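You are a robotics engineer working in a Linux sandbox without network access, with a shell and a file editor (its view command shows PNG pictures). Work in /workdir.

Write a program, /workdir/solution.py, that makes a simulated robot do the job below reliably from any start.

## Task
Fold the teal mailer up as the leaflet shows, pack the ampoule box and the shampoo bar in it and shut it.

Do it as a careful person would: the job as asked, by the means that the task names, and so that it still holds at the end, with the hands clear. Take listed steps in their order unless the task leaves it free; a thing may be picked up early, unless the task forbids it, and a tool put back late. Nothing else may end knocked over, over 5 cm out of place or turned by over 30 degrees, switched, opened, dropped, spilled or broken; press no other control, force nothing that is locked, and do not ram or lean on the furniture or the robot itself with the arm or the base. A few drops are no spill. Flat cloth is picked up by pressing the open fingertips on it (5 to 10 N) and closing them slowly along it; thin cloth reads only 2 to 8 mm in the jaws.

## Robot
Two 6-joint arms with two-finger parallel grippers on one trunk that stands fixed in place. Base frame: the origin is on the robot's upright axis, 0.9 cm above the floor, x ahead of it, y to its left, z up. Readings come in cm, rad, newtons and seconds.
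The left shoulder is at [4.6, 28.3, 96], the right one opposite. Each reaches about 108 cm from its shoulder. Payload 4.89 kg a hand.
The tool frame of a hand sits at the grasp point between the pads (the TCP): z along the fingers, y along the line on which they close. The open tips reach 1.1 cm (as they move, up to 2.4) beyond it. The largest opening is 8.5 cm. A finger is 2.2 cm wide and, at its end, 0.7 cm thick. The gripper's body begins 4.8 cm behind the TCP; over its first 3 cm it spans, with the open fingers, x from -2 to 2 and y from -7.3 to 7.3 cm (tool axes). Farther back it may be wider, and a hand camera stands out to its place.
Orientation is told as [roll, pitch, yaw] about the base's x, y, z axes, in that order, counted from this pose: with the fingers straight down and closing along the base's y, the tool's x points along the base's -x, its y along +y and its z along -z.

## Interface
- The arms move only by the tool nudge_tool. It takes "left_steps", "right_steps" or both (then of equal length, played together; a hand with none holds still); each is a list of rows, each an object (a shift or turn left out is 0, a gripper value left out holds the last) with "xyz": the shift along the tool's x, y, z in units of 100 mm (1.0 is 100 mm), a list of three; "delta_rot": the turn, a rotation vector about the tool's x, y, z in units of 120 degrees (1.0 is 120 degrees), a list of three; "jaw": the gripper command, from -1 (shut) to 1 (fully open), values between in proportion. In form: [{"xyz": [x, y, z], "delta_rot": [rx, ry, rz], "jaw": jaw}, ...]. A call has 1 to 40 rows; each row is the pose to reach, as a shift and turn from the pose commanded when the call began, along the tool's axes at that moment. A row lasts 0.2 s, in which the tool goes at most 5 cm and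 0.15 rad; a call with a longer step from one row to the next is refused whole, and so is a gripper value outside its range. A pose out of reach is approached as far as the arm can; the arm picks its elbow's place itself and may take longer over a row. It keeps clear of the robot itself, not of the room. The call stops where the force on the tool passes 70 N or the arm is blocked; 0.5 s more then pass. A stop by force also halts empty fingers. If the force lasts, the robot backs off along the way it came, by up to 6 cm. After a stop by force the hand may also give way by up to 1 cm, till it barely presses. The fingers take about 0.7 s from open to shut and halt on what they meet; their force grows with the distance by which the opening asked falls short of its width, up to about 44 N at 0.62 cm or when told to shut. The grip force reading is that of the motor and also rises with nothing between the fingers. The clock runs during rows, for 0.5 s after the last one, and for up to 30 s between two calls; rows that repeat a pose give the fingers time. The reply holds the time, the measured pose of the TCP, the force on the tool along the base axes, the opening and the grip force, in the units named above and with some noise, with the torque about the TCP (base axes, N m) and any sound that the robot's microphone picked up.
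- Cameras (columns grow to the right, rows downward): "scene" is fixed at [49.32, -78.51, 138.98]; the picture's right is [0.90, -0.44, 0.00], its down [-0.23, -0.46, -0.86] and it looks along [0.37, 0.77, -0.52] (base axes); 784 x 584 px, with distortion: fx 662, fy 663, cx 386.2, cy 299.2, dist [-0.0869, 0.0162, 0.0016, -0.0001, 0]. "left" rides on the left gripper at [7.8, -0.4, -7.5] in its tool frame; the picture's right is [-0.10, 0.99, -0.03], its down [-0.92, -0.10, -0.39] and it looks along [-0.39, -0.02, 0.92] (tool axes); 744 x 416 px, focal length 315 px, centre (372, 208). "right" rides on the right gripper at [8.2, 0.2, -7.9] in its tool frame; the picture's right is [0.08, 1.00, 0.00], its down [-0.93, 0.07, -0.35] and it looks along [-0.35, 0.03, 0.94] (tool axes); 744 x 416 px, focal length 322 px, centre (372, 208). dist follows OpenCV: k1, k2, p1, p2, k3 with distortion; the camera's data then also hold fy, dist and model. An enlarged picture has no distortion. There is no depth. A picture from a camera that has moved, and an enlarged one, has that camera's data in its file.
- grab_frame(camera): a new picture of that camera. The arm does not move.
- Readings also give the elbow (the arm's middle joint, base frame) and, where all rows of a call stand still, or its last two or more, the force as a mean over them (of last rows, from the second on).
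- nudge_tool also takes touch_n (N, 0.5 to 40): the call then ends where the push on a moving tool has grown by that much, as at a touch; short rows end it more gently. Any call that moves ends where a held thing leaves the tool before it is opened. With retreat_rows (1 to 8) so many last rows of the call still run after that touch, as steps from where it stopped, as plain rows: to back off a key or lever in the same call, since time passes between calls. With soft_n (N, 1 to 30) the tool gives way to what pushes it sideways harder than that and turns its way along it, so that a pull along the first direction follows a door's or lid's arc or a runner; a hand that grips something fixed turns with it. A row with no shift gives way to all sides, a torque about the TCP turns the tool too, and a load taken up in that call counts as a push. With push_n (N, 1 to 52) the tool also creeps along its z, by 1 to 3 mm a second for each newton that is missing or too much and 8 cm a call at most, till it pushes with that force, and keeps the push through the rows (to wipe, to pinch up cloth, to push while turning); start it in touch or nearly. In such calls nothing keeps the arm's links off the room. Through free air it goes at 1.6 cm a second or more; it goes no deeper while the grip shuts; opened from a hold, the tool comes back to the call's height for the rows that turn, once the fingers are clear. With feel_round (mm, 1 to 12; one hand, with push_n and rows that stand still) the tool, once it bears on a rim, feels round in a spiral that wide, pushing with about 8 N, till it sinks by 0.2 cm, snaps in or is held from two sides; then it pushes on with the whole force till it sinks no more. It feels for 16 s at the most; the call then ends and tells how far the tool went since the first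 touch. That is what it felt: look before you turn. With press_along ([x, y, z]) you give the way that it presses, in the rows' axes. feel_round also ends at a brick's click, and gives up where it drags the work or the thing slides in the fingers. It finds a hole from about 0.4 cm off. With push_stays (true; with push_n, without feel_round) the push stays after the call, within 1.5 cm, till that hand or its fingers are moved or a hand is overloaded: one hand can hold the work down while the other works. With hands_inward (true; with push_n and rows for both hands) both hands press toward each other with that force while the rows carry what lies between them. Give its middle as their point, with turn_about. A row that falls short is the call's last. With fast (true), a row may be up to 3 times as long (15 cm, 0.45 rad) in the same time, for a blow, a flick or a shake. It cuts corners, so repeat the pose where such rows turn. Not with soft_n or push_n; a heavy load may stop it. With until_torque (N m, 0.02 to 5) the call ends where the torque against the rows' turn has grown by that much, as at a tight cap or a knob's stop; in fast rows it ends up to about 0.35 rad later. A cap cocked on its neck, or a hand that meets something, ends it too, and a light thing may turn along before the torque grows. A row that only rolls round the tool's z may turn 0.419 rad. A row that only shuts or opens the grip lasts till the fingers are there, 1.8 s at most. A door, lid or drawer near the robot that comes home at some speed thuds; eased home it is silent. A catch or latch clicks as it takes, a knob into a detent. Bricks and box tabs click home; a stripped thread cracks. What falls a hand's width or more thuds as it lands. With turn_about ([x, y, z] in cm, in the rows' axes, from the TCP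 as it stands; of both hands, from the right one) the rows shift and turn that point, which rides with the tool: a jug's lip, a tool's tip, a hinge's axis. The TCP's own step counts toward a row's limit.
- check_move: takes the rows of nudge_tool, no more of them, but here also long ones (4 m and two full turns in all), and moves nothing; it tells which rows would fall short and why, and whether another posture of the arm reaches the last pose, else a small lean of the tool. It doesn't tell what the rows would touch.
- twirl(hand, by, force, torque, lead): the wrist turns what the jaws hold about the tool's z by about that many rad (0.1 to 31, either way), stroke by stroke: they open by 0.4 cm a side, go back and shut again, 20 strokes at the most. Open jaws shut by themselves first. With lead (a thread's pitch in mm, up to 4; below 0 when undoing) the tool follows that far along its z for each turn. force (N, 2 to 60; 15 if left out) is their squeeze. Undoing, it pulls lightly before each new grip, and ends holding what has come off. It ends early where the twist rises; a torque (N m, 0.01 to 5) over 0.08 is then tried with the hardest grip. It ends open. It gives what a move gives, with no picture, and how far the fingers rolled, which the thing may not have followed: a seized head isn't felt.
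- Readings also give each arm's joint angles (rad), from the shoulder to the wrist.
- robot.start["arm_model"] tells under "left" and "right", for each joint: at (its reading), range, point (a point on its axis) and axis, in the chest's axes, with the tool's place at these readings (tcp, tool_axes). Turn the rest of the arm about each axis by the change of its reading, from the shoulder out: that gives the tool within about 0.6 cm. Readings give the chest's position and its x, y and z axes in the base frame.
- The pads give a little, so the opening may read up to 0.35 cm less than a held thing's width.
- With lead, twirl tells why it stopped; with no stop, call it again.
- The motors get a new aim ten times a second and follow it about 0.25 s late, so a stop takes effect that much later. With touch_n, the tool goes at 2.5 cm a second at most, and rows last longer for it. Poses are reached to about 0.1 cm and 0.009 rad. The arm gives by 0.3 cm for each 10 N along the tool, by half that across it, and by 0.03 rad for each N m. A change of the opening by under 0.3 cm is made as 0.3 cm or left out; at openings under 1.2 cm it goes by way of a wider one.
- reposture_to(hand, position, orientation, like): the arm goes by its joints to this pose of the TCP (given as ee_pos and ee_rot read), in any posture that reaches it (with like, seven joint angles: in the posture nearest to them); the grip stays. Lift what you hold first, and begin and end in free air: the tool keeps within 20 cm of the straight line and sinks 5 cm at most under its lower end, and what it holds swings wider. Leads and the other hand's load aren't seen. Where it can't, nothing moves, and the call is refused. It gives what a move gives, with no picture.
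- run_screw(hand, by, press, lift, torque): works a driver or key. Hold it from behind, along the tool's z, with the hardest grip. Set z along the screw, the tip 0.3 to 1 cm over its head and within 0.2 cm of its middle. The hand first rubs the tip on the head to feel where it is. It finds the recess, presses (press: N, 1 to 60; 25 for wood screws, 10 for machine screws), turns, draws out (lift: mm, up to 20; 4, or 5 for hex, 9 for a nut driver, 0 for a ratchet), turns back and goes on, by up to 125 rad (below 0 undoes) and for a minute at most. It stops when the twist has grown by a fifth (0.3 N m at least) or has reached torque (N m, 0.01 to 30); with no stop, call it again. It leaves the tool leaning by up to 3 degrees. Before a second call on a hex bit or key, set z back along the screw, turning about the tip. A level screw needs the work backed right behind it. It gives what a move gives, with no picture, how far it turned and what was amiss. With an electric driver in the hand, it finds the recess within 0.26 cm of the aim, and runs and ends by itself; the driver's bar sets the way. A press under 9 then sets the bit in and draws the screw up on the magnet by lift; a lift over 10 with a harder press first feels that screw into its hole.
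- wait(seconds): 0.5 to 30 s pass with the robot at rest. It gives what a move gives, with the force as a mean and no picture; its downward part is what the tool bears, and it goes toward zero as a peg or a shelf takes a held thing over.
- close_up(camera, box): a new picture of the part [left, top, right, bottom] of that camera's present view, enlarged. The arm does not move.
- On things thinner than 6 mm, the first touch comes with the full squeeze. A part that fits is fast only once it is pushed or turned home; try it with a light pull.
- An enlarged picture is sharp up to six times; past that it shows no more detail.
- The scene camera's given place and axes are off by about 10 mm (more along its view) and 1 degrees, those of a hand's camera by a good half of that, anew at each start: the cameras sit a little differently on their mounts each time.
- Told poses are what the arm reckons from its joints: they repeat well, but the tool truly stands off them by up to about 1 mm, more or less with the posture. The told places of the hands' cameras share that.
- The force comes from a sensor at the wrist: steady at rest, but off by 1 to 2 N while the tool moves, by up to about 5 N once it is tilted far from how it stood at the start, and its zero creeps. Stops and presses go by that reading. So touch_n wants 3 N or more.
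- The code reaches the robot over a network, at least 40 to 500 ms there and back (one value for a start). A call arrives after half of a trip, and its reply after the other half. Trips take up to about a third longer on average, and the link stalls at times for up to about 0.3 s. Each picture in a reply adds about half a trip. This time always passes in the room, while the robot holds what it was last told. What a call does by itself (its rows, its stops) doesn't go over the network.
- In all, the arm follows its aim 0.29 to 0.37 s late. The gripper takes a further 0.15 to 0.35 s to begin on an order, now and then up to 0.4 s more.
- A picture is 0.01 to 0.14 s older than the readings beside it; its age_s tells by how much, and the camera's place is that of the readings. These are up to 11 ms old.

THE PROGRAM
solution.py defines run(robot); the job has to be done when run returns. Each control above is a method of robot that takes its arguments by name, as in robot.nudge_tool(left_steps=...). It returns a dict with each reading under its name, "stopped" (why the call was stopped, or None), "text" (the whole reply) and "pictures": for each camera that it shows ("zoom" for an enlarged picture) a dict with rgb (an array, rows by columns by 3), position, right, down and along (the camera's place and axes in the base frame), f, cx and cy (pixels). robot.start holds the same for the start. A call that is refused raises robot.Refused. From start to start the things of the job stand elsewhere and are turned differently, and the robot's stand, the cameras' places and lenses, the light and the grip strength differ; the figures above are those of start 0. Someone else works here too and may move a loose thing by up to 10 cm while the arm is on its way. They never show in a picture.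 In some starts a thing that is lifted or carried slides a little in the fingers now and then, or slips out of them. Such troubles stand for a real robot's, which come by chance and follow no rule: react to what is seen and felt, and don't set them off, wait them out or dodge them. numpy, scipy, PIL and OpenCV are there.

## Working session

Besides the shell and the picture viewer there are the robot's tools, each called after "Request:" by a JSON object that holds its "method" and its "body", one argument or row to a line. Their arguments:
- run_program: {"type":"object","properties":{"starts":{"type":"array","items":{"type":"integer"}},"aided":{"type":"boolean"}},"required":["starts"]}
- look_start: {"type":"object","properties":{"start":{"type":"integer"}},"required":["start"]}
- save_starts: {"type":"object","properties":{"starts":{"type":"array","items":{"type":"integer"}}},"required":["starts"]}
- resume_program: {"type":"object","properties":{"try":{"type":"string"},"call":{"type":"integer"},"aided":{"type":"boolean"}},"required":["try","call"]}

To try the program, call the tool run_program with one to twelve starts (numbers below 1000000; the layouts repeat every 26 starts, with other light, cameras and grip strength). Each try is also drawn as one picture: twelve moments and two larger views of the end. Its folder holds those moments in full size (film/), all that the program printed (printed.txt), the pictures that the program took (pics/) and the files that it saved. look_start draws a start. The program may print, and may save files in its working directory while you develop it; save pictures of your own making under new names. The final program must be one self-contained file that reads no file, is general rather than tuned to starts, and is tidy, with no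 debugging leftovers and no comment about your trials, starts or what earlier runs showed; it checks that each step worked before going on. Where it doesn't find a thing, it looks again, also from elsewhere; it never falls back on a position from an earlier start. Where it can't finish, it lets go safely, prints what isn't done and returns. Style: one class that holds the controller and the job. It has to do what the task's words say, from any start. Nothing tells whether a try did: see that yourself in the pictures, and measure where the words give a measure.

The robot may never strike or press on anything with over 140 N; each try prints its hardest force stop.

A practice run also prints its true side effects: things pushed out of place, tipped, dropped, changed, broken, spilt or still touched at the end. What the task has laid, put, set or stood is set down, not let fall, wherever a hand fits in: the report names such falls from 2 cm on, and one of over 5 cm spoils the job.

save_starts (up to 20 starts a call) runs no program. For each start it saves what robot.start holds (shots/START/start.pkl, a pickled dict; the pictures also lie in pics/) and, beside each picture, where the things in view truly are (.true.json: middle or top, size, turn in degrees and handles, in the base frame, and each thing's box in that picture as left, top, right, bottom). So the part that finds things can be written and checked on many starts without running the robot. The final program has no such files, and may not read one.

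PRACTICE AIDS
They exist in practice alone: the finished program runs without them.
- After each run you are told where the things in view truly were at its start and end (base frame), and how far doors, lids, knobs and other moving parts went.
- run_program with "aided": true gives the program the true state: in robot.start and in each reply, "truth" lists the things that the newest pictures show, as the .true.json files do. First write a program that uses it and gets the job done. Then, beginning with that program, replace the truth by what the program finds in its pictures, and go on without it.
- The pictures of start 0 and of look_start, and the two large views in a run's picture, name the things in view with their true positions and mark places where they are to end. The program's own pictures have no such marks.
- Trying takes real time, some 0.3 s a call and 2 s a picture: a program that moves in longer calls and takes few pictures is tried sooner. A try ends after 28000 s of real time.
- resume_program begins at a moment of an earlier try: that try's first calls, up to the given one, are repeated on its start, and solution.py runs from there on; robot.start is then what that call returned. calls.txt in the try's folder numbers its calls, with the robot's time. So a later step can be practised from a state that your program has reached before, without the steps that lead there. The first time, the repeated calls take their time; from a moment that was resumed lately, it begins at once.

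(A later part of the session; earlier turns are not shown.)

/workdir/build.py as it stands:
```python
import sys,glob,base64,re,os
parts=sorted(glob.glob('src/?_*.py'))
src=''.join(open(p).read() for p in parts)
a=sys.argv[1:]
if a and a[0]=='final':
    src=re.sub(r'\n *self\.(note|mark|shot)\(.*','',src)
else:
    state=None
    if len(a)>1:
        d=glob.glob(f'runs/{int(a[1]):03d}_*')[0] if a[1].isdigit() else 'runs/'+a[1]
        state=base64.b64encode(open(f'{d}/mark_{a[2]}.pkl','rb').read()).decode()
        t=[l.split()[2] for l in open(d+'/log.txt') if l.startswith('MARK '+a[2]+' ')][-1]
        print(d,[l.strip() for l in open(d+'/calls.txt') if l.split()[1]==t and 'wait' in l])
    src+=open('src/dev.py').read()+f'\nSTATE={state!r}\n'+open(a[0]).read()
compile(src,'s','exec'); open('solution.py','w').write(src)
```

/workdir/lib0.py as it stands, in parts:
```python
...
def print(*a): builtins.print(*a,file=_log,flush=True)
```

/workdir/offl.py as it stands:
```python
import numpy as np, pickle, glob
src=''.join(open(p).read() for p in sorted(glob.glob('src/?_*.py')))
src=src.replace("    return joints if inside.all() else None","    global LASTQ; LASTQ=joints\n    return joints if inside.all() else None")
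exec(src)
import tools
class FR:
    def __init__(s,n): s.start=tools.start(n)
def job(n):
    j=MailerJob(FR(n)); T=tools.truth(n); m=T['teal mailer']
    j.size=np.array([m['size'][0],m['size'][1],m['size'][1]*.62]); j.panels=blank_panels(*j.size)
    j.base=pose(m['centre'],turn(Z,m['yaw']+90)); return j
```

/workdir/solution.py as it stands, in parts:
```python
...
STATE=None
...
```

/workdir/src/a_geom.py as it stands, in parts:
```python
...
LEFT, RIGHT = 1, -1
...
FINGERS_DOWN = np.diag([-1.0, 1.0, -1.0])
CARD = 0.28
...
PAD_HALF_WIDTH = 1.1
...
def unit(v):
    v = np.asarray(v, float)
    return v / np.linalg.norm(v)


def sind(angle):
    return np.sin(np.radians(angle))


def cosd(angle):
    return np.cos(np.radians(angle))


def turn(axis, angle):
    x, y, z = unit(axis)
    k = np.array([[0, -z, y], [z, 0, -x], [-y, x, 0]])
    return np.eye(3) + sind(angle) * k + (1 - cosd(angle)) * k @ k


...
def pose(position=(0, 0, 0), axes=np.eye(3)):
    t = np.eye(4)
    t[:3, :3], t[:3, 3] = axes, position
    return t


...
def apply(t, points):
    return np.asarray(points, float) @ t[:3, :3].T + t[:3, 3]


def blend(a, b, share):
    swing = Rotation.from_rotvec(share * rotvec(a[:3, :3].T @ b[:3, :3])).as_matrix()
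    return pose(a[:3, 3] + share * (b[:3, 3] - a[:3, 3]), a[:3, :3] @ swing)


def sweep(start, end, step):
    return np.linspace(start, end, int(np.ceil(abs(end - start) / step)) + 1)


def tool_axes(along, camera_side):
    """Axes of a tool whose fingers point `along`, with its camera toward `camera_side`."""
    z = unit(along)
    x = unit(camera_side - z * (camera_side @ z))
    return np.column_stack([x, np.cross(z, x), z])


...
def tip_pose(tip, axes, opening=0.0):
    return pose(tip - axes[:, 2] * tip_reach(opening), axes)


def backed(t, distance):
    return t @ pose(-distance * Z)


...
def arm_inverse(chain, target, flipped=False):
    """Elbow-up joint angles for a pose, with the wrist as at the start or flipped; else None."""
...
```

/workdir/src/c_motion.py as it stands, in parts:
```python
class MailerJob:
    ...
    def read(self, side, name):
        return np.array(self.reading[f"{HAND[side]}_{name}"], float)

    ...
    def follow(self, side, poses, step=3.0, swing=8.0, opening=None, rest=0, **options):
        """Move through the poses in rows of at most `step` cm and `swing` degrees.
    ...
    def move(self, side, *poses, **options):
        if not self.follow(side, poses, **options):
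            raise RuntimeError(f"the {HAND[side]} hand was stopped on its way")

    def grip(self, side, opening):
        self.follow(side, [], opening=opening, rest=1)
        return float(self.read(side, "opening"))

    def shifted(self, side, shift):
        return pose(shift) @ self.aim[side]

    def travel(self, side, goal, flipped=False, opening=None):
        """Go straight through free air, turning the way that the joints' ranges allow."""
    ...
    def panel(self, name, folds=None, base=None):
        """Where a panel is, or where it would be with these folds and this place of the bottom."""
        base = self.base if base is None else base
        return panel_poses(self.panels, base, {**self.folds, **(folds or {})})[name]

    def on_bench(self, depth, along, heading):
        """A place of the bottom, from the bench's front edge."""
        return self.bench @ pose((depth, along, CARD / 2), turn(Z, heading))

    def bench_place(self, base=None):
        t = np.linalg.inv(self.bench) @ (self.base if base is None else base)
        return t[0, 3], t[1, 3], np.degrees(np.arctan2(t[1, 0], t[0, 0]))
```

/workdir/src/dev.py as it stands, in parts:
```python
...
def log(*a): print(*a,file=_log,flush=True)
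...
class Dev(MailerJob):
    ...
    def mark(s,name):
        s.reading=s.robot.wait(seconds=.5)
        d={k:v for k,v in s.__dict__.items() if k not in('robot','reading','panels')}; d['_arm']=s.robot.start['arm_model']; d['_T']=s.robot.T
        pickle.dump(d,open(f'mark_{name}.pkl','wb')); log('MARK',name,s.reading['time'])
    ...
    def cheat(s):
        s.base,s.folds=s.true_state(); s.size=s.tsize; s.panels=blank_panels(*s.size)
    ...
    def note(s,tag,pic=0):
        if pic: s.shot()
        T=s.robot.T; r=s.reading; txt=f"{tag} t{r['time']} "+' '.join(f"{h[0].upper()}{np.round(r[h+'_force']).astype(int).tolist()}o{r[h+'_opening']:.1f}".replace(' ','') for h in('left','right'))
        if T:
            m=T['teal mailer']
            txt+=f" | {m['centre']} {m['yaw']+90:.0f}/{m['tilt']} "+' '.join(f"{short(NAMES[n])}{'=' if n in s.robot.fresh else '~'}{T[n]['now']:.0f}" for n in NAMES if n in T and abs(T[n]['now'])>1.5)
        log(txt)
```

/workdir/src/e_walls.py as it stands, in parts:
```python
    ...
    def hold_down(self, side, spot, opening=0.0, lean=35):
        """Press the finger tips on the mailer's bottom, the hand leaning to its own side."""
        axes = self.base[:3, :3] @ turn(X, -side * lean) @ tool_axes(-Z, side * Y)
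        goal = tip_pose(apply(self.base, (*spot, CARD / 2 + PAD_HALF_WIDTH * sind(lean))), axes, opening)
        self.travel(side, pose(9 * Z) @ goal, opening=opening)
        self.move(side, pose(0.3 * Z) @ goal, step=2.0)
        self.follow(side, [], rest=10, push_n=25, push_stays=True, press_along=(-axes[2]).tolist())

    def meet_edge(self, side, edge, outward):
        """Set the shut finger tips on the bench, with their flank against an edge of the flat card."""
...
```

```bash
cd /workdir && cat > x2.py <<'E'
def run(robot):
    j=Dev(robot,STATE); Dev.locate=Dev.cheat; j.cheat(); log(j.size); L,W,H=j.size
    j.bench=pose((62.46,11.67,j.base[2,3]-CARD/2),turn(Z,9.6))
    B=j.base; Rb=B[:3,:3]
    j.travel(LEFT,pose((55,30,105),FINGERS_DOWN))
    j.hold_down(RIGHT,(W/2-1.5,1.5),0,40); j.note('held')
    e=np.array([-W/2-H,2.3,0])
    j.meet_edge(LEFT,apply(B,e),-Rb[:,0]); start=j.aim[LEFT].copy()
    j.move(LEFT,j.shifted(LEFT,Rb[:,0]*.5),step=.3)
    j.follow(LEFT,[],rest=6,push_n=20,press_along=[-1,0,0]); j.note('pre %s'%np.round((j.aim[LEFT]-start)[:3,3],2))
    start=j.aim[LEFT].copy()
    at=lambda a:pose(Rb@np.array([H-H*cosd(a),0,H*sind(a)]))@start
    a0=0
    for a in (25,55):
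        d=j.aim[LEFT]-at(a0); d[:3,:3]=0
        j.follow(LEFT,[at(x)+d for x in sweep(a0,a,4)],step=1,push_n=20,press_along=[-1,0,0]); a0=a; j.note('lift %d %s %s'%(a,j.read(LEFT,'force'),np.round((j.aim[LEFT]-at(a))[:3,3],2)))
    j.move(LEFT,j.shifted(LEFT,Rb@(-3,0,1.5))); j.note('let'); j.cheat(); B=j.base; Rb=B[:3,:3]
    def at(a,gap=0):
        lean=np.interp(a,(30,130),(45,10))
        axes=turn(Y,-lean)@tool_axes(-Z,X)
        u=np.array([-cosd(a),0,sind(a)]); n=np.array([sind(a),0,cosd(a)])
        edge=np.array([-W/2,2.3,0])+u*H-n*(CARD/2+gap)
        corner=edge+1.2*(axes[:,2] if axes[:,2]@n<0 else -u)
        return B@tip_pose(corner-axes[:,0]*PAD_HALF_WIDTH,axes)
    a0=j.folds['front']
    j.travel(LEFT,pose(Rb@(-3,0,3))@at(a0)); j.move(LEFT,pose(Rb@(-1,0,0))@at(a0),rest=3); j.note('ready %s'%j.read(LEFT,'force'),1)
    for a in (55,75,90,110,130,140,148):
        j.move(LEFT,*[at(x) for x in sweep(a0,a,3)[1:]],step=1,rest=3); a0=a; j.note('lift %d %s'%(a,j.read(LEFT,'force')),a in(55,148))
    for t in (2,2,4,8):
        j.reading=j.robot.wait(seconds=t); j.note('wait %s'%j.read(LEFT,'force'))
    for a in (130,110,90,70):
        j.move(LEFT,*[at(x) for x in sweep(a0,a,3)[1:]],step=1,rest=3); a0=a; j.note('back %d %s'%(a,j.read(LEFT,'force')))
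    j.move(LEFT,j.shifted(LEFT,12*Z)); j.move(RIGHT,j.shifted(RIGHT,8*Z)); j.cheat()
    j.mark('front')
E
sed -i 's/push_n=25, push_stays/push_n=35, push_stays/' src/e_walls.py; python3 build.py x2.py
```

```text
(no output)
```

Request:
{"method": "run_program", "body": {
  "starts": [4],
  "aided": true
}}

```text
start 4: the program ran to its end; ended at 90 s after 37 calls; force stops 0; side effects: none; picture: runs/015_start4/film.png
truly, at the start (base frame, cm): teal mailer middle [74.2, 13.7, 78.0], turned -92.0 degrees; ampoule box middle [93.2, -12.1, 79.6], turned -48.0 degrees; teal mailer inside top [74.6, 13.6, 78.1], turned -92.0 degrees; shampoo bar middle [78.0, -14.4, 79.6], turned -22.0 degrees; teal mailer left front ear middle [66.1, 25.2, 78.0], turned to -0.0 degrees (shut 90.0, open 0.0); teal mailer left wall top middle [74.9, 29.8, 78.0], turned to 0.0 degrees (shut 90.0, open 0.0); teal mailer left inner wall middle [75.1, 33.4, 78.0], turned to 0.0 degrees (shut 90.0, open 0.0); teal mailer left outer wall middle [74.7, 26.1, 78.0], turned to -0.0 degrees (shut 90.0, open 0.0); teal mailer front wall middle [65.5, 14.0, 78.0], turned to 0.0 degrees (shut 90.0, open 0.0); teal mailer left back ear middle [83.3, 24.5, 78.0], turned to 0.0 degrees (shut 90.0, open 0.0); teal mailer back wall middle [82.9, 13.3, 78.0], turned to -0.0 degrees (shut 90.0, open 0.0); teal mailer left lid wing middle [91.9, 23.3, 78.0], turned to 0.0 degrees (shut 90.0, open 0.0); teal mailer right front ear middle [65.1, 2.8, 78.0], turned to -0.0 degrees (shut 90.0, open 0.0); teal mailer right outer wall middle [73.7, 1.2, 78.0], turned to -0.0 degrees (shut 90.0, open 0.0); teal mailer lid middle [91.5, 12.9, 78.0], turned to -0.0 degrees (shut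 90.0, open 0.0); teal mailer right back ear middle [82.3, 2.1, 78.0], turned to 0.0 degrees (shut 90.0, open 0.0)
truly, at the end (base frame, cm): teal mailer middle [74.7, 13.7, 78.0], turned -93.0 degrees; ampoule box middle [93.2, -12.1, 79.6], turned -48.0 degrees; teal mailer inside top [75.1, 13.6, 78.1], turned -93.0 degrees; shampoo bar middle [78.0, -14.4, 79.6], turned -22.0 degrees; teal mailer back wall middle [83.4, 13.2, 78.0], turned to 0.0 degrees (shut 90.0, open 0.0); teal mailer front wall middle [69.1, 14.0, 81.3], turned to 86.0 degrees (shut 90.0, open 0.0); teal mailer left back ear middle [83.9, 24.4, 78.0], turned to 0.1 degrees (shut 90.0, open 0.0); teal mailer right back ear middle [82.6, 2.0, 78.0], turned to 0.1 degrees (shut 90.0, open 0.0); teal mailer left outer wall middle [75.4, 26.1, 78.0], turned to 0.0 degrees (shut 90.0, open 0.0); teal mailer left front ear middle [69.3, 25.2, 81.1], turned to -9.7 degrees (shut 90.0, open 0.0); teal mailer right outer wall middle [74.0, 1.2, 78.0], turned to 0.0 degrees (shut 90.0, open 0.0); teal mailer right front ear middle [68.0, 2.9, 81.1], turned to -9.7 degrees (shut 90.0, open 0.0); teal mailer lid middle [92.0, 12.7, 78.0], turned to -0.0 degrees (shut 90.0, open 0.0); teal mailer left wall top middle [75.6, 29.8, 78.0], turned to 0.0 degrees (shut 90.0, open 0.0); teal mailer right wall top middle [73.8, -2.5, 78.0], turned to -0.0 degrees (shut 90.0, open 0.0); teal mailer left lid wing middle [92.5, 23.1, 78.0], turned to 0.0 degrees (shut 90.0, open 0.0)
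truly, parts that move: teal mailer left front ear turns from 90 (shut) to 0 (open) degrees: -0 at the start, -21.6 to -0 on the way, -9.7 at the end; teal mailer left wall top turns from 90 (shut) to 0 (open) degrees: 0 at the start, 0 to 0 on the way, 0 at the end; teal mailer left inner wall turns from 90 (shut) to 0 (open) degrees: 0 at the start, 0 to 0 on the way, 0 at the end; teal mailer left outer wall turns from 90 (shut) to 0 (open) degrees: -0 at the start, -0 to 0.1 on the way, 0 at the end; teal mailer front wall turns from 90 (shut) to 0 (open) degrees: 0 at the start, 0 to 144.2 on the way, 86 at the end; teal mailer left back ear turns from 90 (shut) to 0 (open) degrees: 0 at the start, 0 to 0.1 on the way, 0.1 at the end; teal mailer back wall turns from 90 (shut) to 0 (open) degrees: -0 at the start, -0 to 0.2 on the way, 0 at the end; teal mailer left lid wing turns from 90 (shut) to 0 (open) degrees: 0 at the start, 0 to 0 on the way, 0 at the end
```

```bash
cd /workdir && ./lg 50
```

```text
runs/015_start4
[18.2        10.8         6.62125555]
held t9.3 L[1,0,0]o8.5 R[-8,-2,34]o0.0 | [74.2, 13.7, 78.0] -2/0 
down -0.08 t16.5 L[0,0,0]o0.0 R[-8,-2,34]o0.0 | [74.2, 13.7, 78.0] -2/0 
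edge 0.03 t20.8 L[-1,1,0]o0.0 R[-8,-2,34]o0.0 | [74.2, 13.7, 78.0] -2/0 
pre [ 0.56  0.02 -0.04] t23.9 L[-15,0,2]o0.0 R[2,-4,34]o0.0 | [74.7, 13.6, 78.0] -3/0 
lift 25 [-14.3   1.9   1.9] [ 0.18  0.03 -0.03] t26.3 L[-14,2,2]o0.0 R[4,-4,34]o0.0 | [74.9, 13.6, 78.0] -3/0 front=25
lift 55 [ 0.  -0.3  0.5] [0.35 0.04 0.05] t28.8 L[0,0,0]o0.0 R[4,-4,34]o0.0 | [74.9, 13.6, 78.0] -3/0 front=22
let t30.0 L[0,0,0]o0.0 R[3,-5,34]o0.0 | [74.9, 13.6, 78.0] -3/0 front=22
ready [-1.6  1.6  2.3] t37.3 L[-2,2,2]o0.0 R[3,-4,34]o0.0 | [74.9, 13.6, 78.0] -3/0 front=22
lift 55 [-3.1  2.6 -2.5] t41.4 L[-3,3,-2]o0.0 R[3,-4,34]o0.0 | [74.9, 13.6, 78.0] -3/0 front=54
lift 75 [-3.6  1.5 -2.3] t44.3 L[-4,2,-2]o0.0 R[3,-4,34]o0.0 | [74.9, 13.6, 78.0] -3/0 front=74
lift 90 [-4.5  1.  -1.1] t46.8 L[-4,1,-1]o0.0 R[3,-4,35]o0.0 | [74.9, 13.6, 78.0] -3/0 front=89
lift 110 [-3.5  1.3  0.2] t49.5 L[-4,1,0]o0.0 R[3,-4,35]o0.0 | [74.9, 13.6, 78.0] -3/0 front=109
lift 130 [-2.   1.3  2.3] t52.3 L[-2,1,2]o0.0 R[3,-4,34]o0.0 | [74.9, 13.6, 78.0] -3/0 front=129
lift 140 [-3.3  1.   4.9] t54.5 L[-3,1,5]o0.0 R[3,-3,35]o0.0 | [74.9, 13.6, 78.0] -3/0 front=138 Lfe=-6 Rfe=-6
lift 148 [-6.6  1.9  7.1] t56.4 L[-7,2,7]o0.0 R[4,-4,34]o0.0 | [74.9, 13.6, 78.0] -3/0 front=144 Lfe=-19 Rfe=-19
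wait [-5.9  1.6  6.5] t59.1 L[-6,2,6]o0.0 R[4,-4,34]o0.0 | [74.9, 13.6, 78.0] -3/0 front=144 Lfe=-20 Rfe=-20
wait [-5.6  1.9  6.3] t61.7 L[-6,2,6]o0.0 R[4,-4,34]o0.0 | [74.9, 13.6, 78.0] -3/0 front=144 Lfe=-21 Rfe=-21
wait [-5.5  1.8  6.2] t66.3 L[-6,2,6]o0.0 R[4,-4,34]o0.0 | [74.9, 13.6, 78.0] -3/0 front=144 Lfe=-21 Rfe=-21
wait [-5.1  1.8  6. ] t74.9 L[-5,2,6]o0.0 R[4,-3,34]o0.0 | [74.9, 13.6, 78.0] -3/0 front=144 Lfe=-22 Rfe=-22
back 130 [-1.6 -0.7  0.3] t77.4 L[-2,-1,0]o0.0 R[4,-4,34]o0.0 | [74.9, 13.6, 78.0] -3/0 front=129 Lfe=-10 Rfe=-10
back 110 [-0.9  0.1  0.2] t80.2 L[-1,0,0]o0.0 R[3,-3,34]o0.0 | [74.9, 13.6, 78.0] -3/0 front=109 Lfe=-10 Rfe=-10
back 90 [-0.8  1.3  0. ] t83.0 L[-1,1,0]o0.0 R[3,-3,34]o0.0 | [74.9, 13.6, 78.0] -3/0 front=90 Lfe=-10 Rfe=-10
back 70 [-1.5  1.4  0.9] t85.8 L[-2,1,1]o0.0 R[3,-3,34]o0.0 | [74.9, 13.6, 78.0] -3/0 front=86 Lfe=-10 Rfe=-10
MARK front 89.8
```

```bash
cd /workdir
cat >> src/e_walls.py <<'E'

    def carry(self, side, goal):
        """Take the raised front wall from above and slide the mailer to another place."""
        length, width, height = self.size
        hold = tip_pose(np.array([-width / 2 - height + 3.4, side * 3.0, 0]), tool_axes(X, side * Y))
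        self.travel(side, backed(self.panel("front") @ hold, 8), opening=3.0)
        self.move(side, self.panel("front") @ hold, step=2.0)
        if not 0.1 < self.grip(side, 0.0) < 0.7:
            raise RuntimeError("the front wall isn't between the fingers")
        self.move(side, *[pose(0.1 * Z) @ self.panel("front", base=blend(self.base, goal, share)) @ hold
                          for share in np.linspace(0, 1, 6)], self.panel("front", base=goal) @ hold, step=1.5, swing=5)
        self.base = goal
        self.grip(side, 3.0)
        self.move(side, backed(self.aim[side], 8))
E
cat > x3.py <<'E'
def run(robot):
    j=Dev(robot,STATE); Dev.locate=Dev.cheat; j.cheat(); L,W,H=j.size
    j.move(RIGHT,j.shifted(RIGHT,(0,-10,5)))
    j.carry(LEFT,j.on_bench(W/2-1,j.bench_place()[1]+3,0)); j.note('carried'); log(j.base[:3,3]); j.cheat()
    j.move(LEFT,j.shifted(LEFT,(0,10,5)))
    j.hold_down(RIGHT,(.3,3),6,40); j.note('held')
    B=j.base; Rb=B[:3,:3]
    o=j.panels['wing',LEFT][3]; e=.42*o[6]+.58*o[7]; out=unit(np.cross(Z,o[7]-o[6]))
    j.meet_edge(LEFT,apply(B,e),Rb@out); start=j.aim[LEFT].copy()
    j.mark('wing')
    def at(a):
        r=e[0]-W/2-.45-.004*a
        p=np.array([W/2+r*cosd(a),e[1],r*sind(a)])
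        return pose(Rb@(p-e))@start
    a0=0
    for a in (0,6,20,35,55,70):
        j.move(LEFT,*[at(x) for x in sweep(a0,a,3)],step=1,rest=2); a0=a; j.note('lift %d %s'%(a,j.read(LEFT,'force')),a in(20,70))
    j.move(LEFT,j.shifted(LEFT,(2,6,4))); j.note('let',1)
    j.mark('back0')
E
python3 build.py x3.py 15 front
```

```text
runs/015_start4 ['37 89.8 s wait']
```

Request:
{"method": "resume_program", "body": {
  "try": "015_start4",
  "call": 37,
  "aided": true
}}

```text
start 4: the program ran to its end; ended at 142 s after 28 calls; force stops 0; side effects: order box is still touched; picture: runs/016_start4/film.png
truly, at the start (base frame, cm): teal mailer middle [74.2, 13.7, 78.0], turned -92.0 degrees; ampoule box middle [93.2, -12.1, 79.6], turned -48.0 degrees; teal mailer inside top [74.6, 13.6, 78.1], turned -92.0 degrees; shampoo bar middle [78.0, -14.4, 79.6], turned -22.0 degrees; teal mailer left front ear middle [66.1, 25.2, 78.0], turned to -0.0 degrees (shut 90.0, open 0.0); teal mailer left wall top middle [74.9, 29.8, 78.0], turned to 0.0 degrees (shut 90.0, open 0.0); teal mailer left inner wall middle [75.1, 33.4, 78.0], turned to 0.0 degrees (shut 90.0, open 0.0); teal mailer left outer wall middle [74.7, 26.1, 78.0], turned to -0.0 degrees (shut 90.0, open 0.0); teal mailer front wall middle [65.5, 14.0, 78.0], turned to 0.0 degrees (shut 90.0, open 0.0); teal mailer left back ear middle [83.3, 24.5, 78.0], turned to 0.0 degrees (shut 90.0, open 0.0); teal mailer back wall middle [82.9, 13.3, 78.0], turned to -0.0 degrees (shut 90.0, open 0.0); teal mailer left lid wing middle [91.9, 23.3, 78.0], turned to 0.0 degrees (shut 90.0, open 0.0); teal mailer right front ear middle [65.1, 2.8, 78.0], turned to -0.0 degrees (shut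 90.0, open 0.0); teal mailer right outer wall middle [73.7, 1.2, 78.0], turned to -0.0 degrees (shut 90.0, open 0.0); teal mailer lid middle [91.5, 12.9, 78.0], turned to -0.0 degrees (shut 90.0, open 0.0); teal mailer right back ear middle [82.3, 2.1, 78.0], turned to 0.0 degrees (shut 90.0, open 0.0)
truly, at the end (base frame, cm): teal mailer middle [66.3, 15.2, 78.0], turned -80.0 degrees; ampoule box middle [93.2, -12.1, 79.6], turned -48.0 degrees; teal mailer inside top [66.7, 15.3, 78.1], turned -80.0 degrees; shampoo bar middle [78.0, -14.4, 79.6], turned -22.0 degrees; teal mailer front wall middle [60.4, 14.2, 81.2], turned to 80.7 degrees (shut 90.0, open 0.0); teal mailer back wall middle [74.9, 16.7, 78.0], turned to -0.0 degrees (shut 90.0, open 0.0); teal mailer left outer wall middle [64.1, 27.5, 78.0], turned to 0.0 degrees (shut 90.0, open 0.0); teal mailer left front ear middle [58.1, 25.2, 81.1], turned to -9.6 degrees (shut 90.0, open 0.0); teal mailer left back ear middle [72.8, 27.7, 78.0], turned to 0.0 degrees (shut 90.0, open 0.0); teal mailer left wall top middle [63.5, 31.2, 78.0], turned to -0.0 degrees (shut 90.0, open 0.0); teal mailer right outer wall middle [68.4, 2.9, 78.0], turned to 0.0 degrees (shut 90.0, open 0.0); teal mailer right front ear middle [62.0, 3.2, 81.1], turned to -9.6 degrees (shut 90.0, open 0.0); teal mailer right back ear middle [76.7, 5.7, 78.0], turned to 0.1 degrees (shut 90.0, open 0.0); teal mailer lid middle [83.3, 18.2, 78.4], turned to 4.1 degrees (shut 90.0, open 0.0); teal mailer left inner wall middle [62.9, 34.7, 78.0], turned to -0.0 degrees (shut 90.0, open 0.0); teal mailer right wall top middle [69.0, -0.7, 78.0], turned to 0.0 degrees (shut 90.0, open 0.0)
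truly, parts that move: teal mailer left front ear turns from 90 (shut) to 0 (open) degrees: -0 at the start, -21.6 to -0 on the way, -9.6 at the end; teal mailer left wall top turns from 90 (shut) to 0 (open) degrees: 0 at the start, 0 to 0 on the way, -0 at the end; teal mailer left inner wall turns from 90 (shut) to 0 (open) degrees: 0 at the start, 0 to 0 on the way, -0 at the end; teal mailer left outer wall turns from 90 (shut) to 0 (open) degrees: -0 at the start, -0 to 0.1 on the way, 0 at the end; teal mailer front wall turns from 90 (shut) to 0 (open) degrees: 0 at the start, 0 to 144.2 on the way, 80.7 at the end; teal mailer left back ear turns from 90 (shut) to 0 (open) degrees: 0 at the start, 0 to 0.1 on the way, 0 at the end; teal mailer back wall turns from 90 (shut) to 0 (open) degrees: -0 at the start, -0.2 to 11.1 on the way, -0 at the end; teal mailer left lid wing turns from 90 (shut) to 0 (open) degrees: 0 at the start, -0.1 to 8.4 on the way, -0.1 at the end
```

```bash
cd /workdir && ./lg 50
```

```text
runs/016_start4
carried t104.6 L[0,0,0]o3.0 R[0,1,0]o0.0 | [66.3, 15.3, 78.0] 10/0 front=86 Lfe=-10 Rfe=-10
[66.31127062 15.28376121 78.        ]
held t112.3 L[0,0,-1]o3.0 R[-4,0,35]o6.3 | [66.3, 15.3, 78.0] 10/0 front=81 Lfe=-10 Rfe=-10
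down -0.09 t120.9 L[-1,1,1]o0.0 R[-3,0,35]o6.3 | [66.3, 15.3, 78.0] 10/0 front=81 Lfe=-10 Rfe=-10
edge 0.16 t125.2 L[3,1,0]o0.0 R[-4,0,35]o6.3 | [66.3, 15.3, 78.0] 10/0 front=81 Lfe=-10 Rfe=-10
MARK wing 126.3
lift 0 [12.2  2.6  0. ] t127.6 L[12,3,0]o0.0 R[-5,-1,35]o6.4 | [66.3, 15.2, 78.0] 10/0 front=81 Lfe=-10 Rfe=-10
lift 6 [12.2  1.6 -0.1] t129.4 L[12,2,0]o0.0 R[-5,-1,36]o6.4 | [66.3, 15.2, 78.0] 10/0 front=81 back=3 lid=4 Lfe=-10 Lw=3 Rfe=-10
lift 20 [9.2 1.8 0.9] t131.8 L[9,2,1]o0.0 R[-5,-1,35]o6.4 | [66.3, 15.2, 78.0] 10/0 front=81 back=11 lid=13 Lfe=-10 Lw=8 Rfe=-10
lift 35 [ 0.  -0.1 -0.7] t134.3 L[0,0,-1]o0.0 R[-4,-1,35]o6.4 | [66.3, 15.2, 78.0] 10/0 front=81 lid=4 Lfe=-10 Rfe=-10
lift 55 [ 0.4 -0.5  0.2] t137.1 L[0,0,0]o0.0 R[-4,-1,35]o6.4 | [66.3, 15.2, 78.0] 10/0 front=81 lid=4 Lfe=-10 Rfe=-10
lift 70 [ 0.5 -0.3 -0.9] t139.4 L[0,0,-1]o0.0 R[-5,-2,35]o6.4 | [66.3, 15.2, 78.0] 10/0 front=81 lid=4 Lfe=-10 Rfe=-10
let t140.9 L[0,0,0]o0.0 R[-5,-2,35]o6.4 | [66.3, 15.2, 78.0] 10/0 front=81 lid=4 Lfe=-10 Rfe=-10
MARK back0 142.1
```

```bash
cd /workdir
cat >> src/e_walls.py <<'E'

    def lift_edge(self, side, name, edge, force, angle=50):
        """Press a finger tip against a flat panel's edge and lift it by friction."""
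        _, crease, way, _ = self.panels[name]
        radius, outward = (edge - crease) @ way, self.base[:3, :3] @ way
        self.meet_edge(side, apply(self.base, edge), outward)
        self.move(side, self.shifted(side, -outward * force / 40), step=0.3)
        self.follow(side, [], rest=4, push_n=force, press_along=[-1, 0, 0])
        self.note("pre")
        arc = [self.shifted(side, radius * (sind(a) * Z + (cosd(a) - 1) * outward)) for a in sweep(0, angle, 4)]
        self.follow(side, arc, push_n=force, press_along=[-1, 0, 0])
        self.note("lifted")
        self.move(side, self.shifted(side, 3 * outward + 1.5 * Z))

    def flank_pose(self, name, edge, fold):
        """The shut fingers' flank under the edge of a panel that stands at this fold."""
        _, crease, way, _ = self.panels[name]
        radius = (edge - crease) @ way
        lean = np.interp(fold, (30, 130), (45, 10))
        axes = tool_axes(-cosd(lean) * Z - sind(lean) * way, -way)
        up_panel, normal = cosd(fold) * way + sind(fold) * Z, cosd(fold) * Z - sind(fold) * way
        rim = edge + radius * (up_panel - way) - CARD / 2 * normal
        corner = rim + 1.2 * (axes[:, 2] if axes[:, 2] @ normal < 0 else -up_panel)
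        return self.base @ tip_pose(corner - axes[:, 0] * PAD_HALF_WIDTH, axes)

    def push_over(self, side, name, edge, angle, seconds):
        """Push a lifted panel on to this fold, and keep it there while the crease gives."""
        fold, outward = self.folds[name], self.base[:3, :3] @ self.panels[name][2]
        first = self.flank_pose(name, edge, fold)
        self.travel(side, pose(3 * outward + 3 * Z) @ first)
        self.move(side, pose(outward) @ first, *[self.flank_pose(name, edge, a) for a in sweep(fold, angle, 6)], step=1.5)
        self.reading = self.robot.wait(seconds=seconds)
        self.note("pushed")
        self.move(side, *[self.flank_pose(name, edge, a) for a in sweep(angle, 0.5 * angle, 10)])
        self.move(side, self.shifted(side, 2 * outward + 8 * Z))

    def back_ear_hold(self):
        """A slanting grip on the left back ear that keeps clear of the lid's wing."""
        length, width, height = self.size
        tip = np.array([width / 2 + 2.3, length / 2 - 0.33 + min(height - 5.1, 0.45 * width - 2.9), 0])
        return tip_pose(tip, tool_axes(-X - Y, Y - X))
E
cat > x3.py <<'E'
def run(robot):
    j=Dev(robot,STATE); Dev.locate=Dev.cheat; j.cheat(); L,W,H=j.size
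    j.move(LEFT,j.shifted(LEFT,(1,0,1)),j.shifted(LEFT,(0,0,10)))
    ear=('back ear',LEFT); e=np.array([W/2+2.4,L/2-.33+.45*W,0])
    j.lift_edge(LEFT,ear,e,9,55); j.note('let'); j.cheat()
    j.push_over(LEFT,ear,e,115,1); j.note('ear'); j.cheat()
    j.mark('ear')
    h=j.back_ear_hold(); f=j.folds[ear]
    j.travel(LEFT,backed(j.panel(ear)@h,7),opening=2.0); j.move(LEFT,j.panel(ear)@h,step=1.5); j.note('at',1)
    j.grip(LEFT,0); j.note('grip')
    at=lambda a:j.panel(ear,{'back':a,ear:np.interp(a,(30,90,130,146),(f,0,0,-15))})@h
    a0=0
    for a in (20,40,60,100,130,140,146):
        j.move(LEFT,*[at(x) for x in sweep(a0,a,4)],rest=2); a0=a; j.note('lift %d %s'%(a,j.read(LEFT,'moment')),a in(60,146))
        if a==60: j.move(RIGHT,backed(j.aim[RIGHT],14),pose((0,-15,5))@backed(j.aim[RIGHT],14))
    j.reading=j.robot.wait(seconds=8); j.note('wait')
    j.move(LEFT,*[at(x) for x in sweep(a0,88,6)],rest=2); j.note('neutral')
    j.grip(LEFT,4); j.move(LEFT,backed(j.aim[LEFT],8)); j.note('off',1); j.cheat()
    j.mark('walls')
E
python3 build.py x3.py 16 wing
```

```text
runs/016_start4 ['54 126.3 s wait']
```

Request:
{"method": "resume_program", "body": {
  "try": "016_start4",
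  "call": 54,
  "aided": true
}}

```text
start 4: the program crashed; ended at 165 s after 16 calls; force stops 0; side effects: order box is still touched; picture: runs/017_start4/film.png
truly, at the start (base frame, cm): teal mailer middle [74.2, 13.7, 78.0], turned -92.0 degrees; ampoule box middle [93.2, -12.1, 79.6], turned -48.0 degrees; teal mailer inside top [74.6, 13.6, 78.1], turned -92.0 degrees; shampoo bar middle [78.0, -14.4, 79.6], turned -22.0 degrees; teal mailer left front ear middle [66.1, 25.2, 78.0], turned to -0.0 degrees (shut 90.0, open 0.0); teal mailer left wall top middle [74.9, 29.8, 78.0], turned to 0.0 degrees (shut 90.0, open 0.0); teal mailer left inner wall middle [75.1, 33.4, 78.0], turned to 0.0 degrees (shut 90.0, open 0.0); teal mailer left outer wall middle [74.7, 26.1, 78.0], turned to -0.0 degrees (shut 90.0, open 0.0); teal mailer front wall middle [65.5, 14.0, 78.0], turned to 0.0 degrees (shut 90.0, open 0.0); teal mailer left back ear middle [83.3, 24.5, 78.0], turned to 0.0 degrees (shut 90.0, open 0.0); teal mailer back wall middle [82.9, 13.3, 78.0], turned to -0.0 degrees (shut 90.0, open 0.0); teal mailer left lid wing middle [91.9, 23.3, 78.0], turned to 0.0 degrees (shut 90.0, open 0.0); teal mailer right front ear middle [65.1, 2.8, 78.0], turned to -0.0 degrees (shut 90.0, open 0.0); teal mailer right outer wall middle [73.7, 1.2, 78.0], turned to -0.0 degrees (shut 90.0, open 0.0); teal mailer lid middle [91.5, 12.9, 78.0], turned to -0.0 degrees (shut 90.0, open 0.0); teal mailer right back ear middle [82.3, 2.1, 78.0], turned to 0.0 degrees (shut 90.0, open 0.0)
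truly, at the end (base frame, cm): teal mailer middle [66.3, 15.0, 78.0], turned -82.0 degrees; ampoule box middle [93.2, -12.1, 79.6], turned -48.0 degrees; teal mailer inside top [66.7, 15.0, 78.1], turned -82.0 degrees; shampoo bar middle [78.0, -14.4, 79.6], turned -22.0 degrees; teal mailer front wall middle [60.4, 14.1, 81.2], turned to 80.7 degrees (shut 90.0, open 0.0); teal mailer back wall middle [75.0, 16.2, 78.0], turned to -0.0 degrees (shut 90.0, open 0.0); teal mailer left outer wall middle [64.5, 27.3, 78.0], turned to 0.1 degrees (shut 90.0, open 0.0); teal mailer left front ear middle [58.4, 25.1, 81.1], turned to -9.6 degrees (shut 90.0, open 0.0); teal mailer left back ear middle [73.3, 26.3, 79.9], turned to 53.1 degrees (shut 90.0, open 0.0); teal mailer left wall top middle [64.0, 30.9, 78.0], turned to 0.0 degrees (shut 90.0, open 0.0); teal mailer right outer wall middle [68.1, 2.6, 78.0], turned to 0.1 degrees (shut 90.0, open 0.0); teal mailer right front ear middle [61.7, 3.0, 81.1], turned to -9.6 degrees (shut 90.0, open 0.0); teal mailer left inner wall middle [63.4, 34.5, 78.0], turned to -0.0 degrees (shut 90.0, open 0.0); teal mailer right back ear middle [76.4, 5.1, 78.0], turned to 0.1 degrees (shut 90.0, open 0.0); teal mailer left lid wing middle [81.9, 27.8, 78.0], turned to 0.0 degrees (shut 90.0, open 0.0); teal mailer lid middle [83.4, 17.5, 78.0], turned to 0.0 degrees (shut 90.0, open 0.0)
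truly, parts that move: teal mailer left front ear turns from 90 (shut) to 0 (open) degrees: -0 at the start, -9.7 to -0 on the way, -9.6 at the end; teal mailer left wall top turns from 90 (shut) to 0 (open) degrees: 0 at the start, 0 to 0 on the way, 0 at the end; teal mailer left inner wall turns from 90 (shut) to 0 (open) degrees: 0 at the start, 0 to 0 on the way, -0 at the end; teal mailer left outer wall turns from 90 (shut) to 0 (open) degrees: -0 at the start, -0 to 0.1 on the way, 0.1 at the end; teal mailer front wall turns from 90 (shut) to 0 (open) degrees: 0 at the start, 0 to 86 on the way, 80.7 at the end; teal mailer left back ear turns from 90 (shut) to 0 (open) degrees: 0 at the start, 0 to 105.4 on the way, 53.1 at the end; teal mailer back wall turns from 90 (shut) to 0 (open) degrees: -0 at the start, -0.2 to -0 on the way, -0 at the end; teal mailer left lid wing turns from 90 (shut) to 0 (open) degrees: 0 at the start, 0 to 0 on the way, 0 at the end
Traceback (most recent call last):
  File "solution.py", line 473, in run
    j.travel(LEFT,backed(j.panel(ear)@h,7),opening=2.0); j.move(LEFT,j.panel(ear)@h,step=1.5); j.note('at',1)
    ~~~~~~~~^^^^^^^^^^^^^^^^^^^^^^^^^^^^^^^^^^^^^^^^^^^
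  File "solution.py", line 282, in travel
    raise RuntimeError(f"the {HAND[side]} hand can't reach {np.round(goal[:3, 3])}")
RuntimeError: the left hand can't reach [79. 31. 85.]
```

```bash
cd /workdir && ./lg 50; ./zm 2 560 4
```

```text
runs/017_start4
down -0.09 t135.4 L[0,1,1]o0.0 R[-3,1,34]o6.3 | [66.3, 15.3, 78.0] 10/0 front=81 Lfe=-10 Rfe=-10
edge 0.13 t140.0 L[-2,2,0]o0.0 R[-4,-1,36]o6.3 | [66.3, 15.3, 78.0] 10/0 front=81 Lfe=-10 Rfe=-10
pre t142.5 L[-2,9,0]o0.0 R[-3,-1,35]o6.4 | [66.3, 15.3, 78.0] 10/0 front=81 Lfe=-10 Rfe=-10
lifted t146.3 L[0,0,0]o0.0 R[-3,0,35]o6.4 | [66.3, 15.3, 78.0] 9/0 front=81 Lfe=-10 Lbe=18 Rfe=-10
let t147.4 L[0,0,0]o0.0 R[-3,0,34]o6.3 | [66.3, 15.3, 78.0] 9/0 front=81 Lfe=-10 Lbe=18 Rfe=-10
pushed t160.3 L[0,-6,28]o0.0 R[-3,-4,34]o6.5 | [66.3, 14.9, 78.0] 8/0 front=81 Lfe=-10 Lbe=105 Rfe=-10
ear t163.9 L[1,0,-1]o0.0 R[-5,-5,35]o6.5 | [66.3, 15.0, 78.0] 8/0 front=81 Lfe=-10 Lbe=53 Rfe=-10
MARK ear 165.0ls: cannot access 'runs/017_start4/pics/*zoom.png': No such file or directory
Traceback (most recent call last):
AttributeError: '_idat' object has no attribute 'fileno'

During handling of the above exception, another exception occurred:

Traceback (most recent call last):
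  File "/workdir/mont.py", line 15, in <module>
    mont('view/m.png',sys.argv[3:],int(sys.argv[1]),int(sys.argv[2]))
    ~~~~^^^^^^^^^^^^^^^^^^^^^^^^^^^^^^^^^^^^^^^^^^^^^^^^^^^^^^^^^^^^^
  File "/workdir/mont.py", line 13, in mont
    W.save(out)
    ~~~~~~^^^^^
ValueError: cannot write empty image
```

```bash
cd /workdir && sed -i 's/$/ 2>\/dev\/null/' zm && cat zm | head -3; cat > t2.py <<'E'
from offl import *
import offl
np.set_printoptions(precision=2,suppress=True,linewidth=200)
j=job(4); h=j.back_ear_hold(); ear=('back ear',1)
for hd in (-10,8,30):
  j.base=pose((66.3,15,78),turn(Z,hd))
  for a in (0,30,60,90,120,146):
    g=j.panel(ear,{'back':a,ear:np.interp(a,(30,90,130,146),(60,0,0,-15))})@h
    offl.LASTQ=None; q=arm_inverse(j.chain[1],g); print(hd,a,g[:3,2],q is not None,offl.LASTQ)
E
python3 t2.py; ls runs/017_start4/film
```

```text
#!/bin/bash 2>/dev/null
cd /workdir; d=$(ls -d runs/* | tail -1); python3 mont.py ${1:-3} ${2:-520} $(ls $d/pics/*zoom.png | tail -${3:-12}) 2>/dev/null
-10 0 [-0.76 -0.23 -0.61] False None
-10 30 [-0.36 -0.3  -0.88] True [-0.03  0.87  1.1   1.58  1.28 -0.59]
-10 60 [-0.15 -0.59 -0.79] True [-0.16  0.75  1.43  1.89  0.97 -1.29]
-10 90 [-0.12 -0.7  -0.71] True [-0.2   0.76  1.48  1.89  0.85 -2.08]
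-10 120 [ 0.23 -0.76 -0.61] True [-0.27  0.69  1.86  2.58  0.66 -2.22]
-10 146 [ 0.36 -0.76 -0.55] True [-0.29  0.74  1.97  2.94  0.6  -2.57]
8 0 [-0.65 -0.45 -0.61] True [-0.11  1.14  0.7   1.    1.18 -0.36]
8 30 [-0.25 -0.39 -0.88] True [-0.1   0.74  1.39  1.8   1.2  -0.35]
8 60 [ 0.04 -0.61 -0.79] True [-0.21  0.62  1.74  2.25  0.92 -0.98]
8 90 [ 0.1  -0.7  -0.71] True [-0.26  0.63  1.81  2.32  0.79 -1.74]
8 120 [ 0.45 -0.65 -0.61] True [-0.29  0.67  2.11  3.17  0.72 -1.77]
8 146 [ 0.57 -0.61 -0.55] True [-0.29  0.76  2.18  3.54  0.73 -2.1 ]
30 0 [-0.44 -0.66 -0.61] True [-0.22  0.86  1.28  1.39  0.99 -0.15]
30 30 [-0.09 -0.46 -0.88] True [-0.16  0.58  1.72  2.12  1.12 -0.01]
30 60 [ 0.27 -0.55 -0.79] True [-0.24  0.51  2.07  2.74  0.93 -0.53]
30 90 [ 0.35 -0.61 -0.71] True [-0.29  0.55  2.15  2.93  0.81 -1.24]
30 120 [ 0.66 -0.44 -0.61] True [-0.22  0.7   2.33  3.76  0.96 -1.25]
30 146 [ 0.76 -0.35 -0.55] True [-0.17  0.8   2.35  4.05  1.07 -1.64]
00_89s.png
01_95s.png
02_102s.png
03_108s.png
04_117s.png
05_125s.png
06_125s.png
07_132s.png
08_140s.png
09_147s.png
10_159s.png
11_165s.png
```

```bash
cd /workdir && sed -i '1s/.*/#!\/bin\/bash/' zm && python3 - <<'E'
s=open('x3.py').read()
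a=s.index("    j.move(LEFT,j.shifted(LEFT,(1,0,1))"); b=s.index("    h=j.back_ear_hold()")
s=s[:a]+"    ear=('back ear',LEFT)\n"+s[b:]
s=s.replace("j.travel(LEFT,backed(j.panel(ear)@h,7),opening=2.0)","j.travel(LEFT,j.panel(ear)@pose(5.5*Y)@h,opening=2.0)")
open('x3.py','w').write(s)
E
python3 build.py x3.py 17 ear; python3 -c "
from PIL import Image
Image.open('runs/017_start4/film/10_159s.png').crop((80,100,400,340)).resize((800,600),Image.LANCZOS).save('view/m.png')"
```

```text
runs/017_start4 ['70 165.0 s wait']
```

View /workdir/view/m.png

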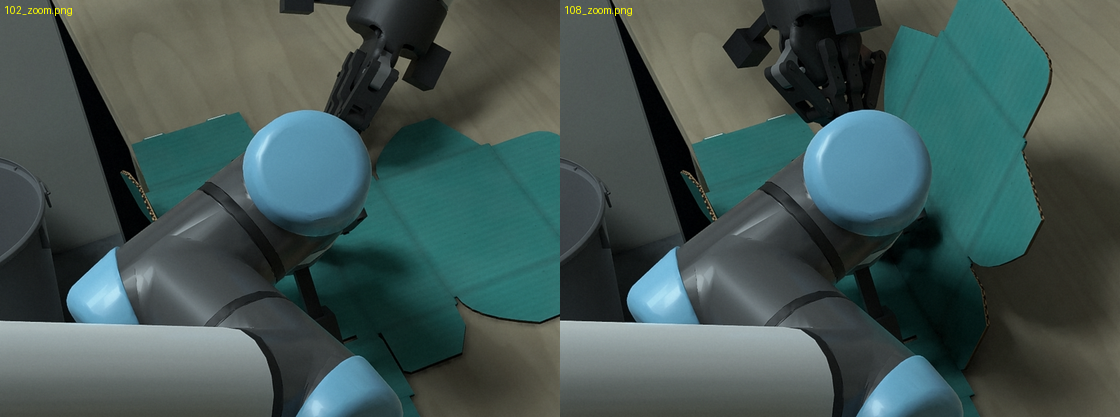

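Request:
{"method": "resume_program", "body": {
  "try": "017_start4",
  "call": 70,
  "aided": true
}}

```text
start 4: the program crashed; ended at 181 s after 9 calls; force stops 0; side effects: order box left back ear is still touched; order box hangs over the edge; picture: runs/018_start4/film.png
truly, at the start (base frame, cm): teal mailer middle [74.2, 13.7, 78.0], turned -92.0 degrees; ampoule box middle [93.2, -12.1, 79.6], turned -48.0 degrees; teal mailer inside top [74.6, 13.6, 78.1], turned -92.0 degrees; shampoo bar middle [78.0, -14.4, 79.6], turned -22.0 degrees; teal mailer left front ear middle [66.1, 25.2, 78.0], turned to -0.0 degrees (shut 90.0, open 0.0); teal mailer left wall top middle [74.9, 29.8, 78.0], turned to 0.0 degrees (shut 90.0, open 0.0); teal mailer left inner wall middle [75.1, 33.4, 78.0], turned to 0.0 degrees (shut 90.0, open 0.0); teal mailer left outer wall middle [74.7, 26.1, 78.0], turned to -0.0 degrees (shut 90.0, open 0.0); teal mailer front wall middle [65.5, 14.0, 78.0], turned to 0.0 degrees (shut 90.0, open 0.0); teal mailer left back ear middle [83.3, 24.5, 78.0], turned to 0.0 degrees (shut 90.0, open 0.0); teal mailer back wall middle [82.9, 13.3, 78.0], turned to -0.0 degrees (shut 90.0, open 0.0); teal mailer left lid wing middle [91.9, 23.3, 78.0], turned to 0.0 degrees (shut 90.0, open 0.0); teal mailer right front ear middle [65.1, 2.8, 78.0], turned to -0.0 degrees (shut 90.0, open 0.0); teal mailer right outer wall middle [73.7, 1.2, 78.0], turned to -0.0 degrees (shut 90.0, open 0.0); teal mailer lid middle [91.5, 12.9, 78.0], turned to -0.0 degrees (shut 90.0, open 0.0); teal mailer right back ear middle [82.3, 2.1, 78.0], turned to 0.0 degrees (shut 90.0, open 0.0)
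truly, at the end (base frame, cm): teal mailer middle [66.2, 15.0, 78.0], turned -82.0 degrees; ampoule box middle [93.2, -12.1, 79.6], turned -48.0 degrees; teal mailer inside top [66.6, 15.1, 78.2], turned -82.0 degrees; shampoo bar middle [78.0, -14.4, 79.6], turned -22.0 degrees; teal mailer left back ear middle [70.8, 26.7, 81.3], turned to 27.5 degrees (shut 90.0, open 0.0); teal mailer front wall middle [60.3, 14.2, 81.2], turned to 80.7 degrees (shut 90.0, open 0.0); teal mailer back wall middle [73.3, 16.0, 80.9], turned to 58.3 degrees (shut 90.0, open 0.0); teal mailer left outer wall middle [64.5, 27.4, 78.0], turned to 0.0 degrees (shut 90.0, open 0.0); teal mailer left lid wing middle [76.3, 26.9, 88.2], turned to 0.0 degrees (shut 90.0, open 0.0); teal mailer left wall top middle [64.0, 31.0, 78.0], turned to 0.0 degrees (shut 90.0, open 0.0); teal mailer left inner wall middle [63.6, 34.6, 78.0], turned to -0.0 degrees (shut 90.0, open 0.0); teal mailer right back ear middle [74.7, 4.9, 80.7], turned to 0.1 degrees (shut 90.0, open 0.0); teal mailer right front ear middle [61.4, 3.1, 81.0], turned to -9.6 degrees (shut 90.0, open 0.0); teal mailer right outer wall middle [67.8, 2.6, 78.0], turned to 0.0 degrees (shut 90.0, open 0.0); teal mailer lid middle [77.7, 16.6, 88.2], turned to 0.0 degrees (shut 90.0, open 0.0); teal mailer left front ear middle [58.4, 25.3, 81.1], turned to -9.6 degrees (shut 90.0, open 0.0)
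truly, parts that move: teal mailer left front ear turns from 90 (shut) to 0 (open) degrees: -0 at the start, -9.6 to -0 on the way, -9.6 at the end; teal mailer left wall top turns from 90 (shut) to 0 (open) degrees: 0 at the start, 0 to 0 on the way, 0 at the end; teal mailer left inner wall turns from 90 (shut) to 0 (open) degrees: 0 at the start, 0 to 0 on the way, -0 at the end; teal mailer left outer wall turns from 90 (shut) to 0 (open) degrees: -0 at the start, -0 to 0.1 on the way, 0 at the end; teal mailer front wall turns from 90 (shut) to 0 (open) degrees: 0 at the start, 0 to 80.7 on the way, 80.7 at the end; teal mailer left back ear turns from 90 (shut) to 0 (open) degrees: 0 at the start, 0 to 105.4 on the way, 27.5 at the end; teal mailer back wall turns from 90 (shut) to 0 (open) degrees: -0 at the start, -0 to 58.5 on the way, 58.3 at the end; teal mailer left lid wing turns from 90 (shut) to 0 (open) degrees: 0 at the start, 0 to 0 on the way, 0 at the end
Traceback (most recent call last):
  File "solution.py", line 475, in run
    if a==60: j.move(RIGHT,backed(j.aim[RIGHT],14),pose((0,-15,5))@backed(j.aim[RIGHT],14))
              ~~~~~~^^^^^^^^^^^^^^^^^^^^^^^^^^^^^^^^^^^^^^^^^^^^^^^^^^^^^^^^^^^^^^^^^^^^^^^
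  File "solution.py", line 268, in move
    raise RuntimeError(f"the {HAND[side]} hand was stopped on its way")
RuntimeError: the right hand was stopped on its way
```

```bash
cd /workdir && ./lg 50; ./zm 2 560 4
```

```text
runs/018_start4
at t170.5 L[2,1,3]o2.0 R[-4,-5,35]o6.5 | [66.3, 15.0, 78.0] 8/0 front=81 Lfe=-10 Lbe=53 Rfe~-10
grip t172.2 L[2,-1,-1]o0.3 R[-4,-5,35]o6.5 | [66.3, 15.0, 78.0] 8/0 front=81 Lfe=-10 Lbe=54 Rfe~-10
lift 20 [-0.1   0.49  0.03] t174.6 L[4,1,-4]o0.3 R[-5,-5,35]o6.5 | [66.3, 15.0, 78.0] 8/0 front=81 back=18 Lfe=-10 Lbe=54 Rfe~-10
lift 40 [-0.19  0.28  0.19] t176.9 L[5,1,-2]o0.3 R[-4,-4,35]o6.5 | [66.3, 15.0, 78.0] 8/0 front=81 back=38 Lfe=-10 Lbe=45 Rfe~-10
lift 60 [-0.34  0.18  0.22] t179.3 L[5,2,-3]o0.3 R[-4,-6,36]o6.5 | [66.3, 15.0, 78.0] 8/0 front=81 back=58 Lfe=-10 Lbe=27 Rfe~-10
  NOTE 180.6 ['stopped in row 3 (right hand): the held thing left the tool; the commanded pose is now the measured one']
```

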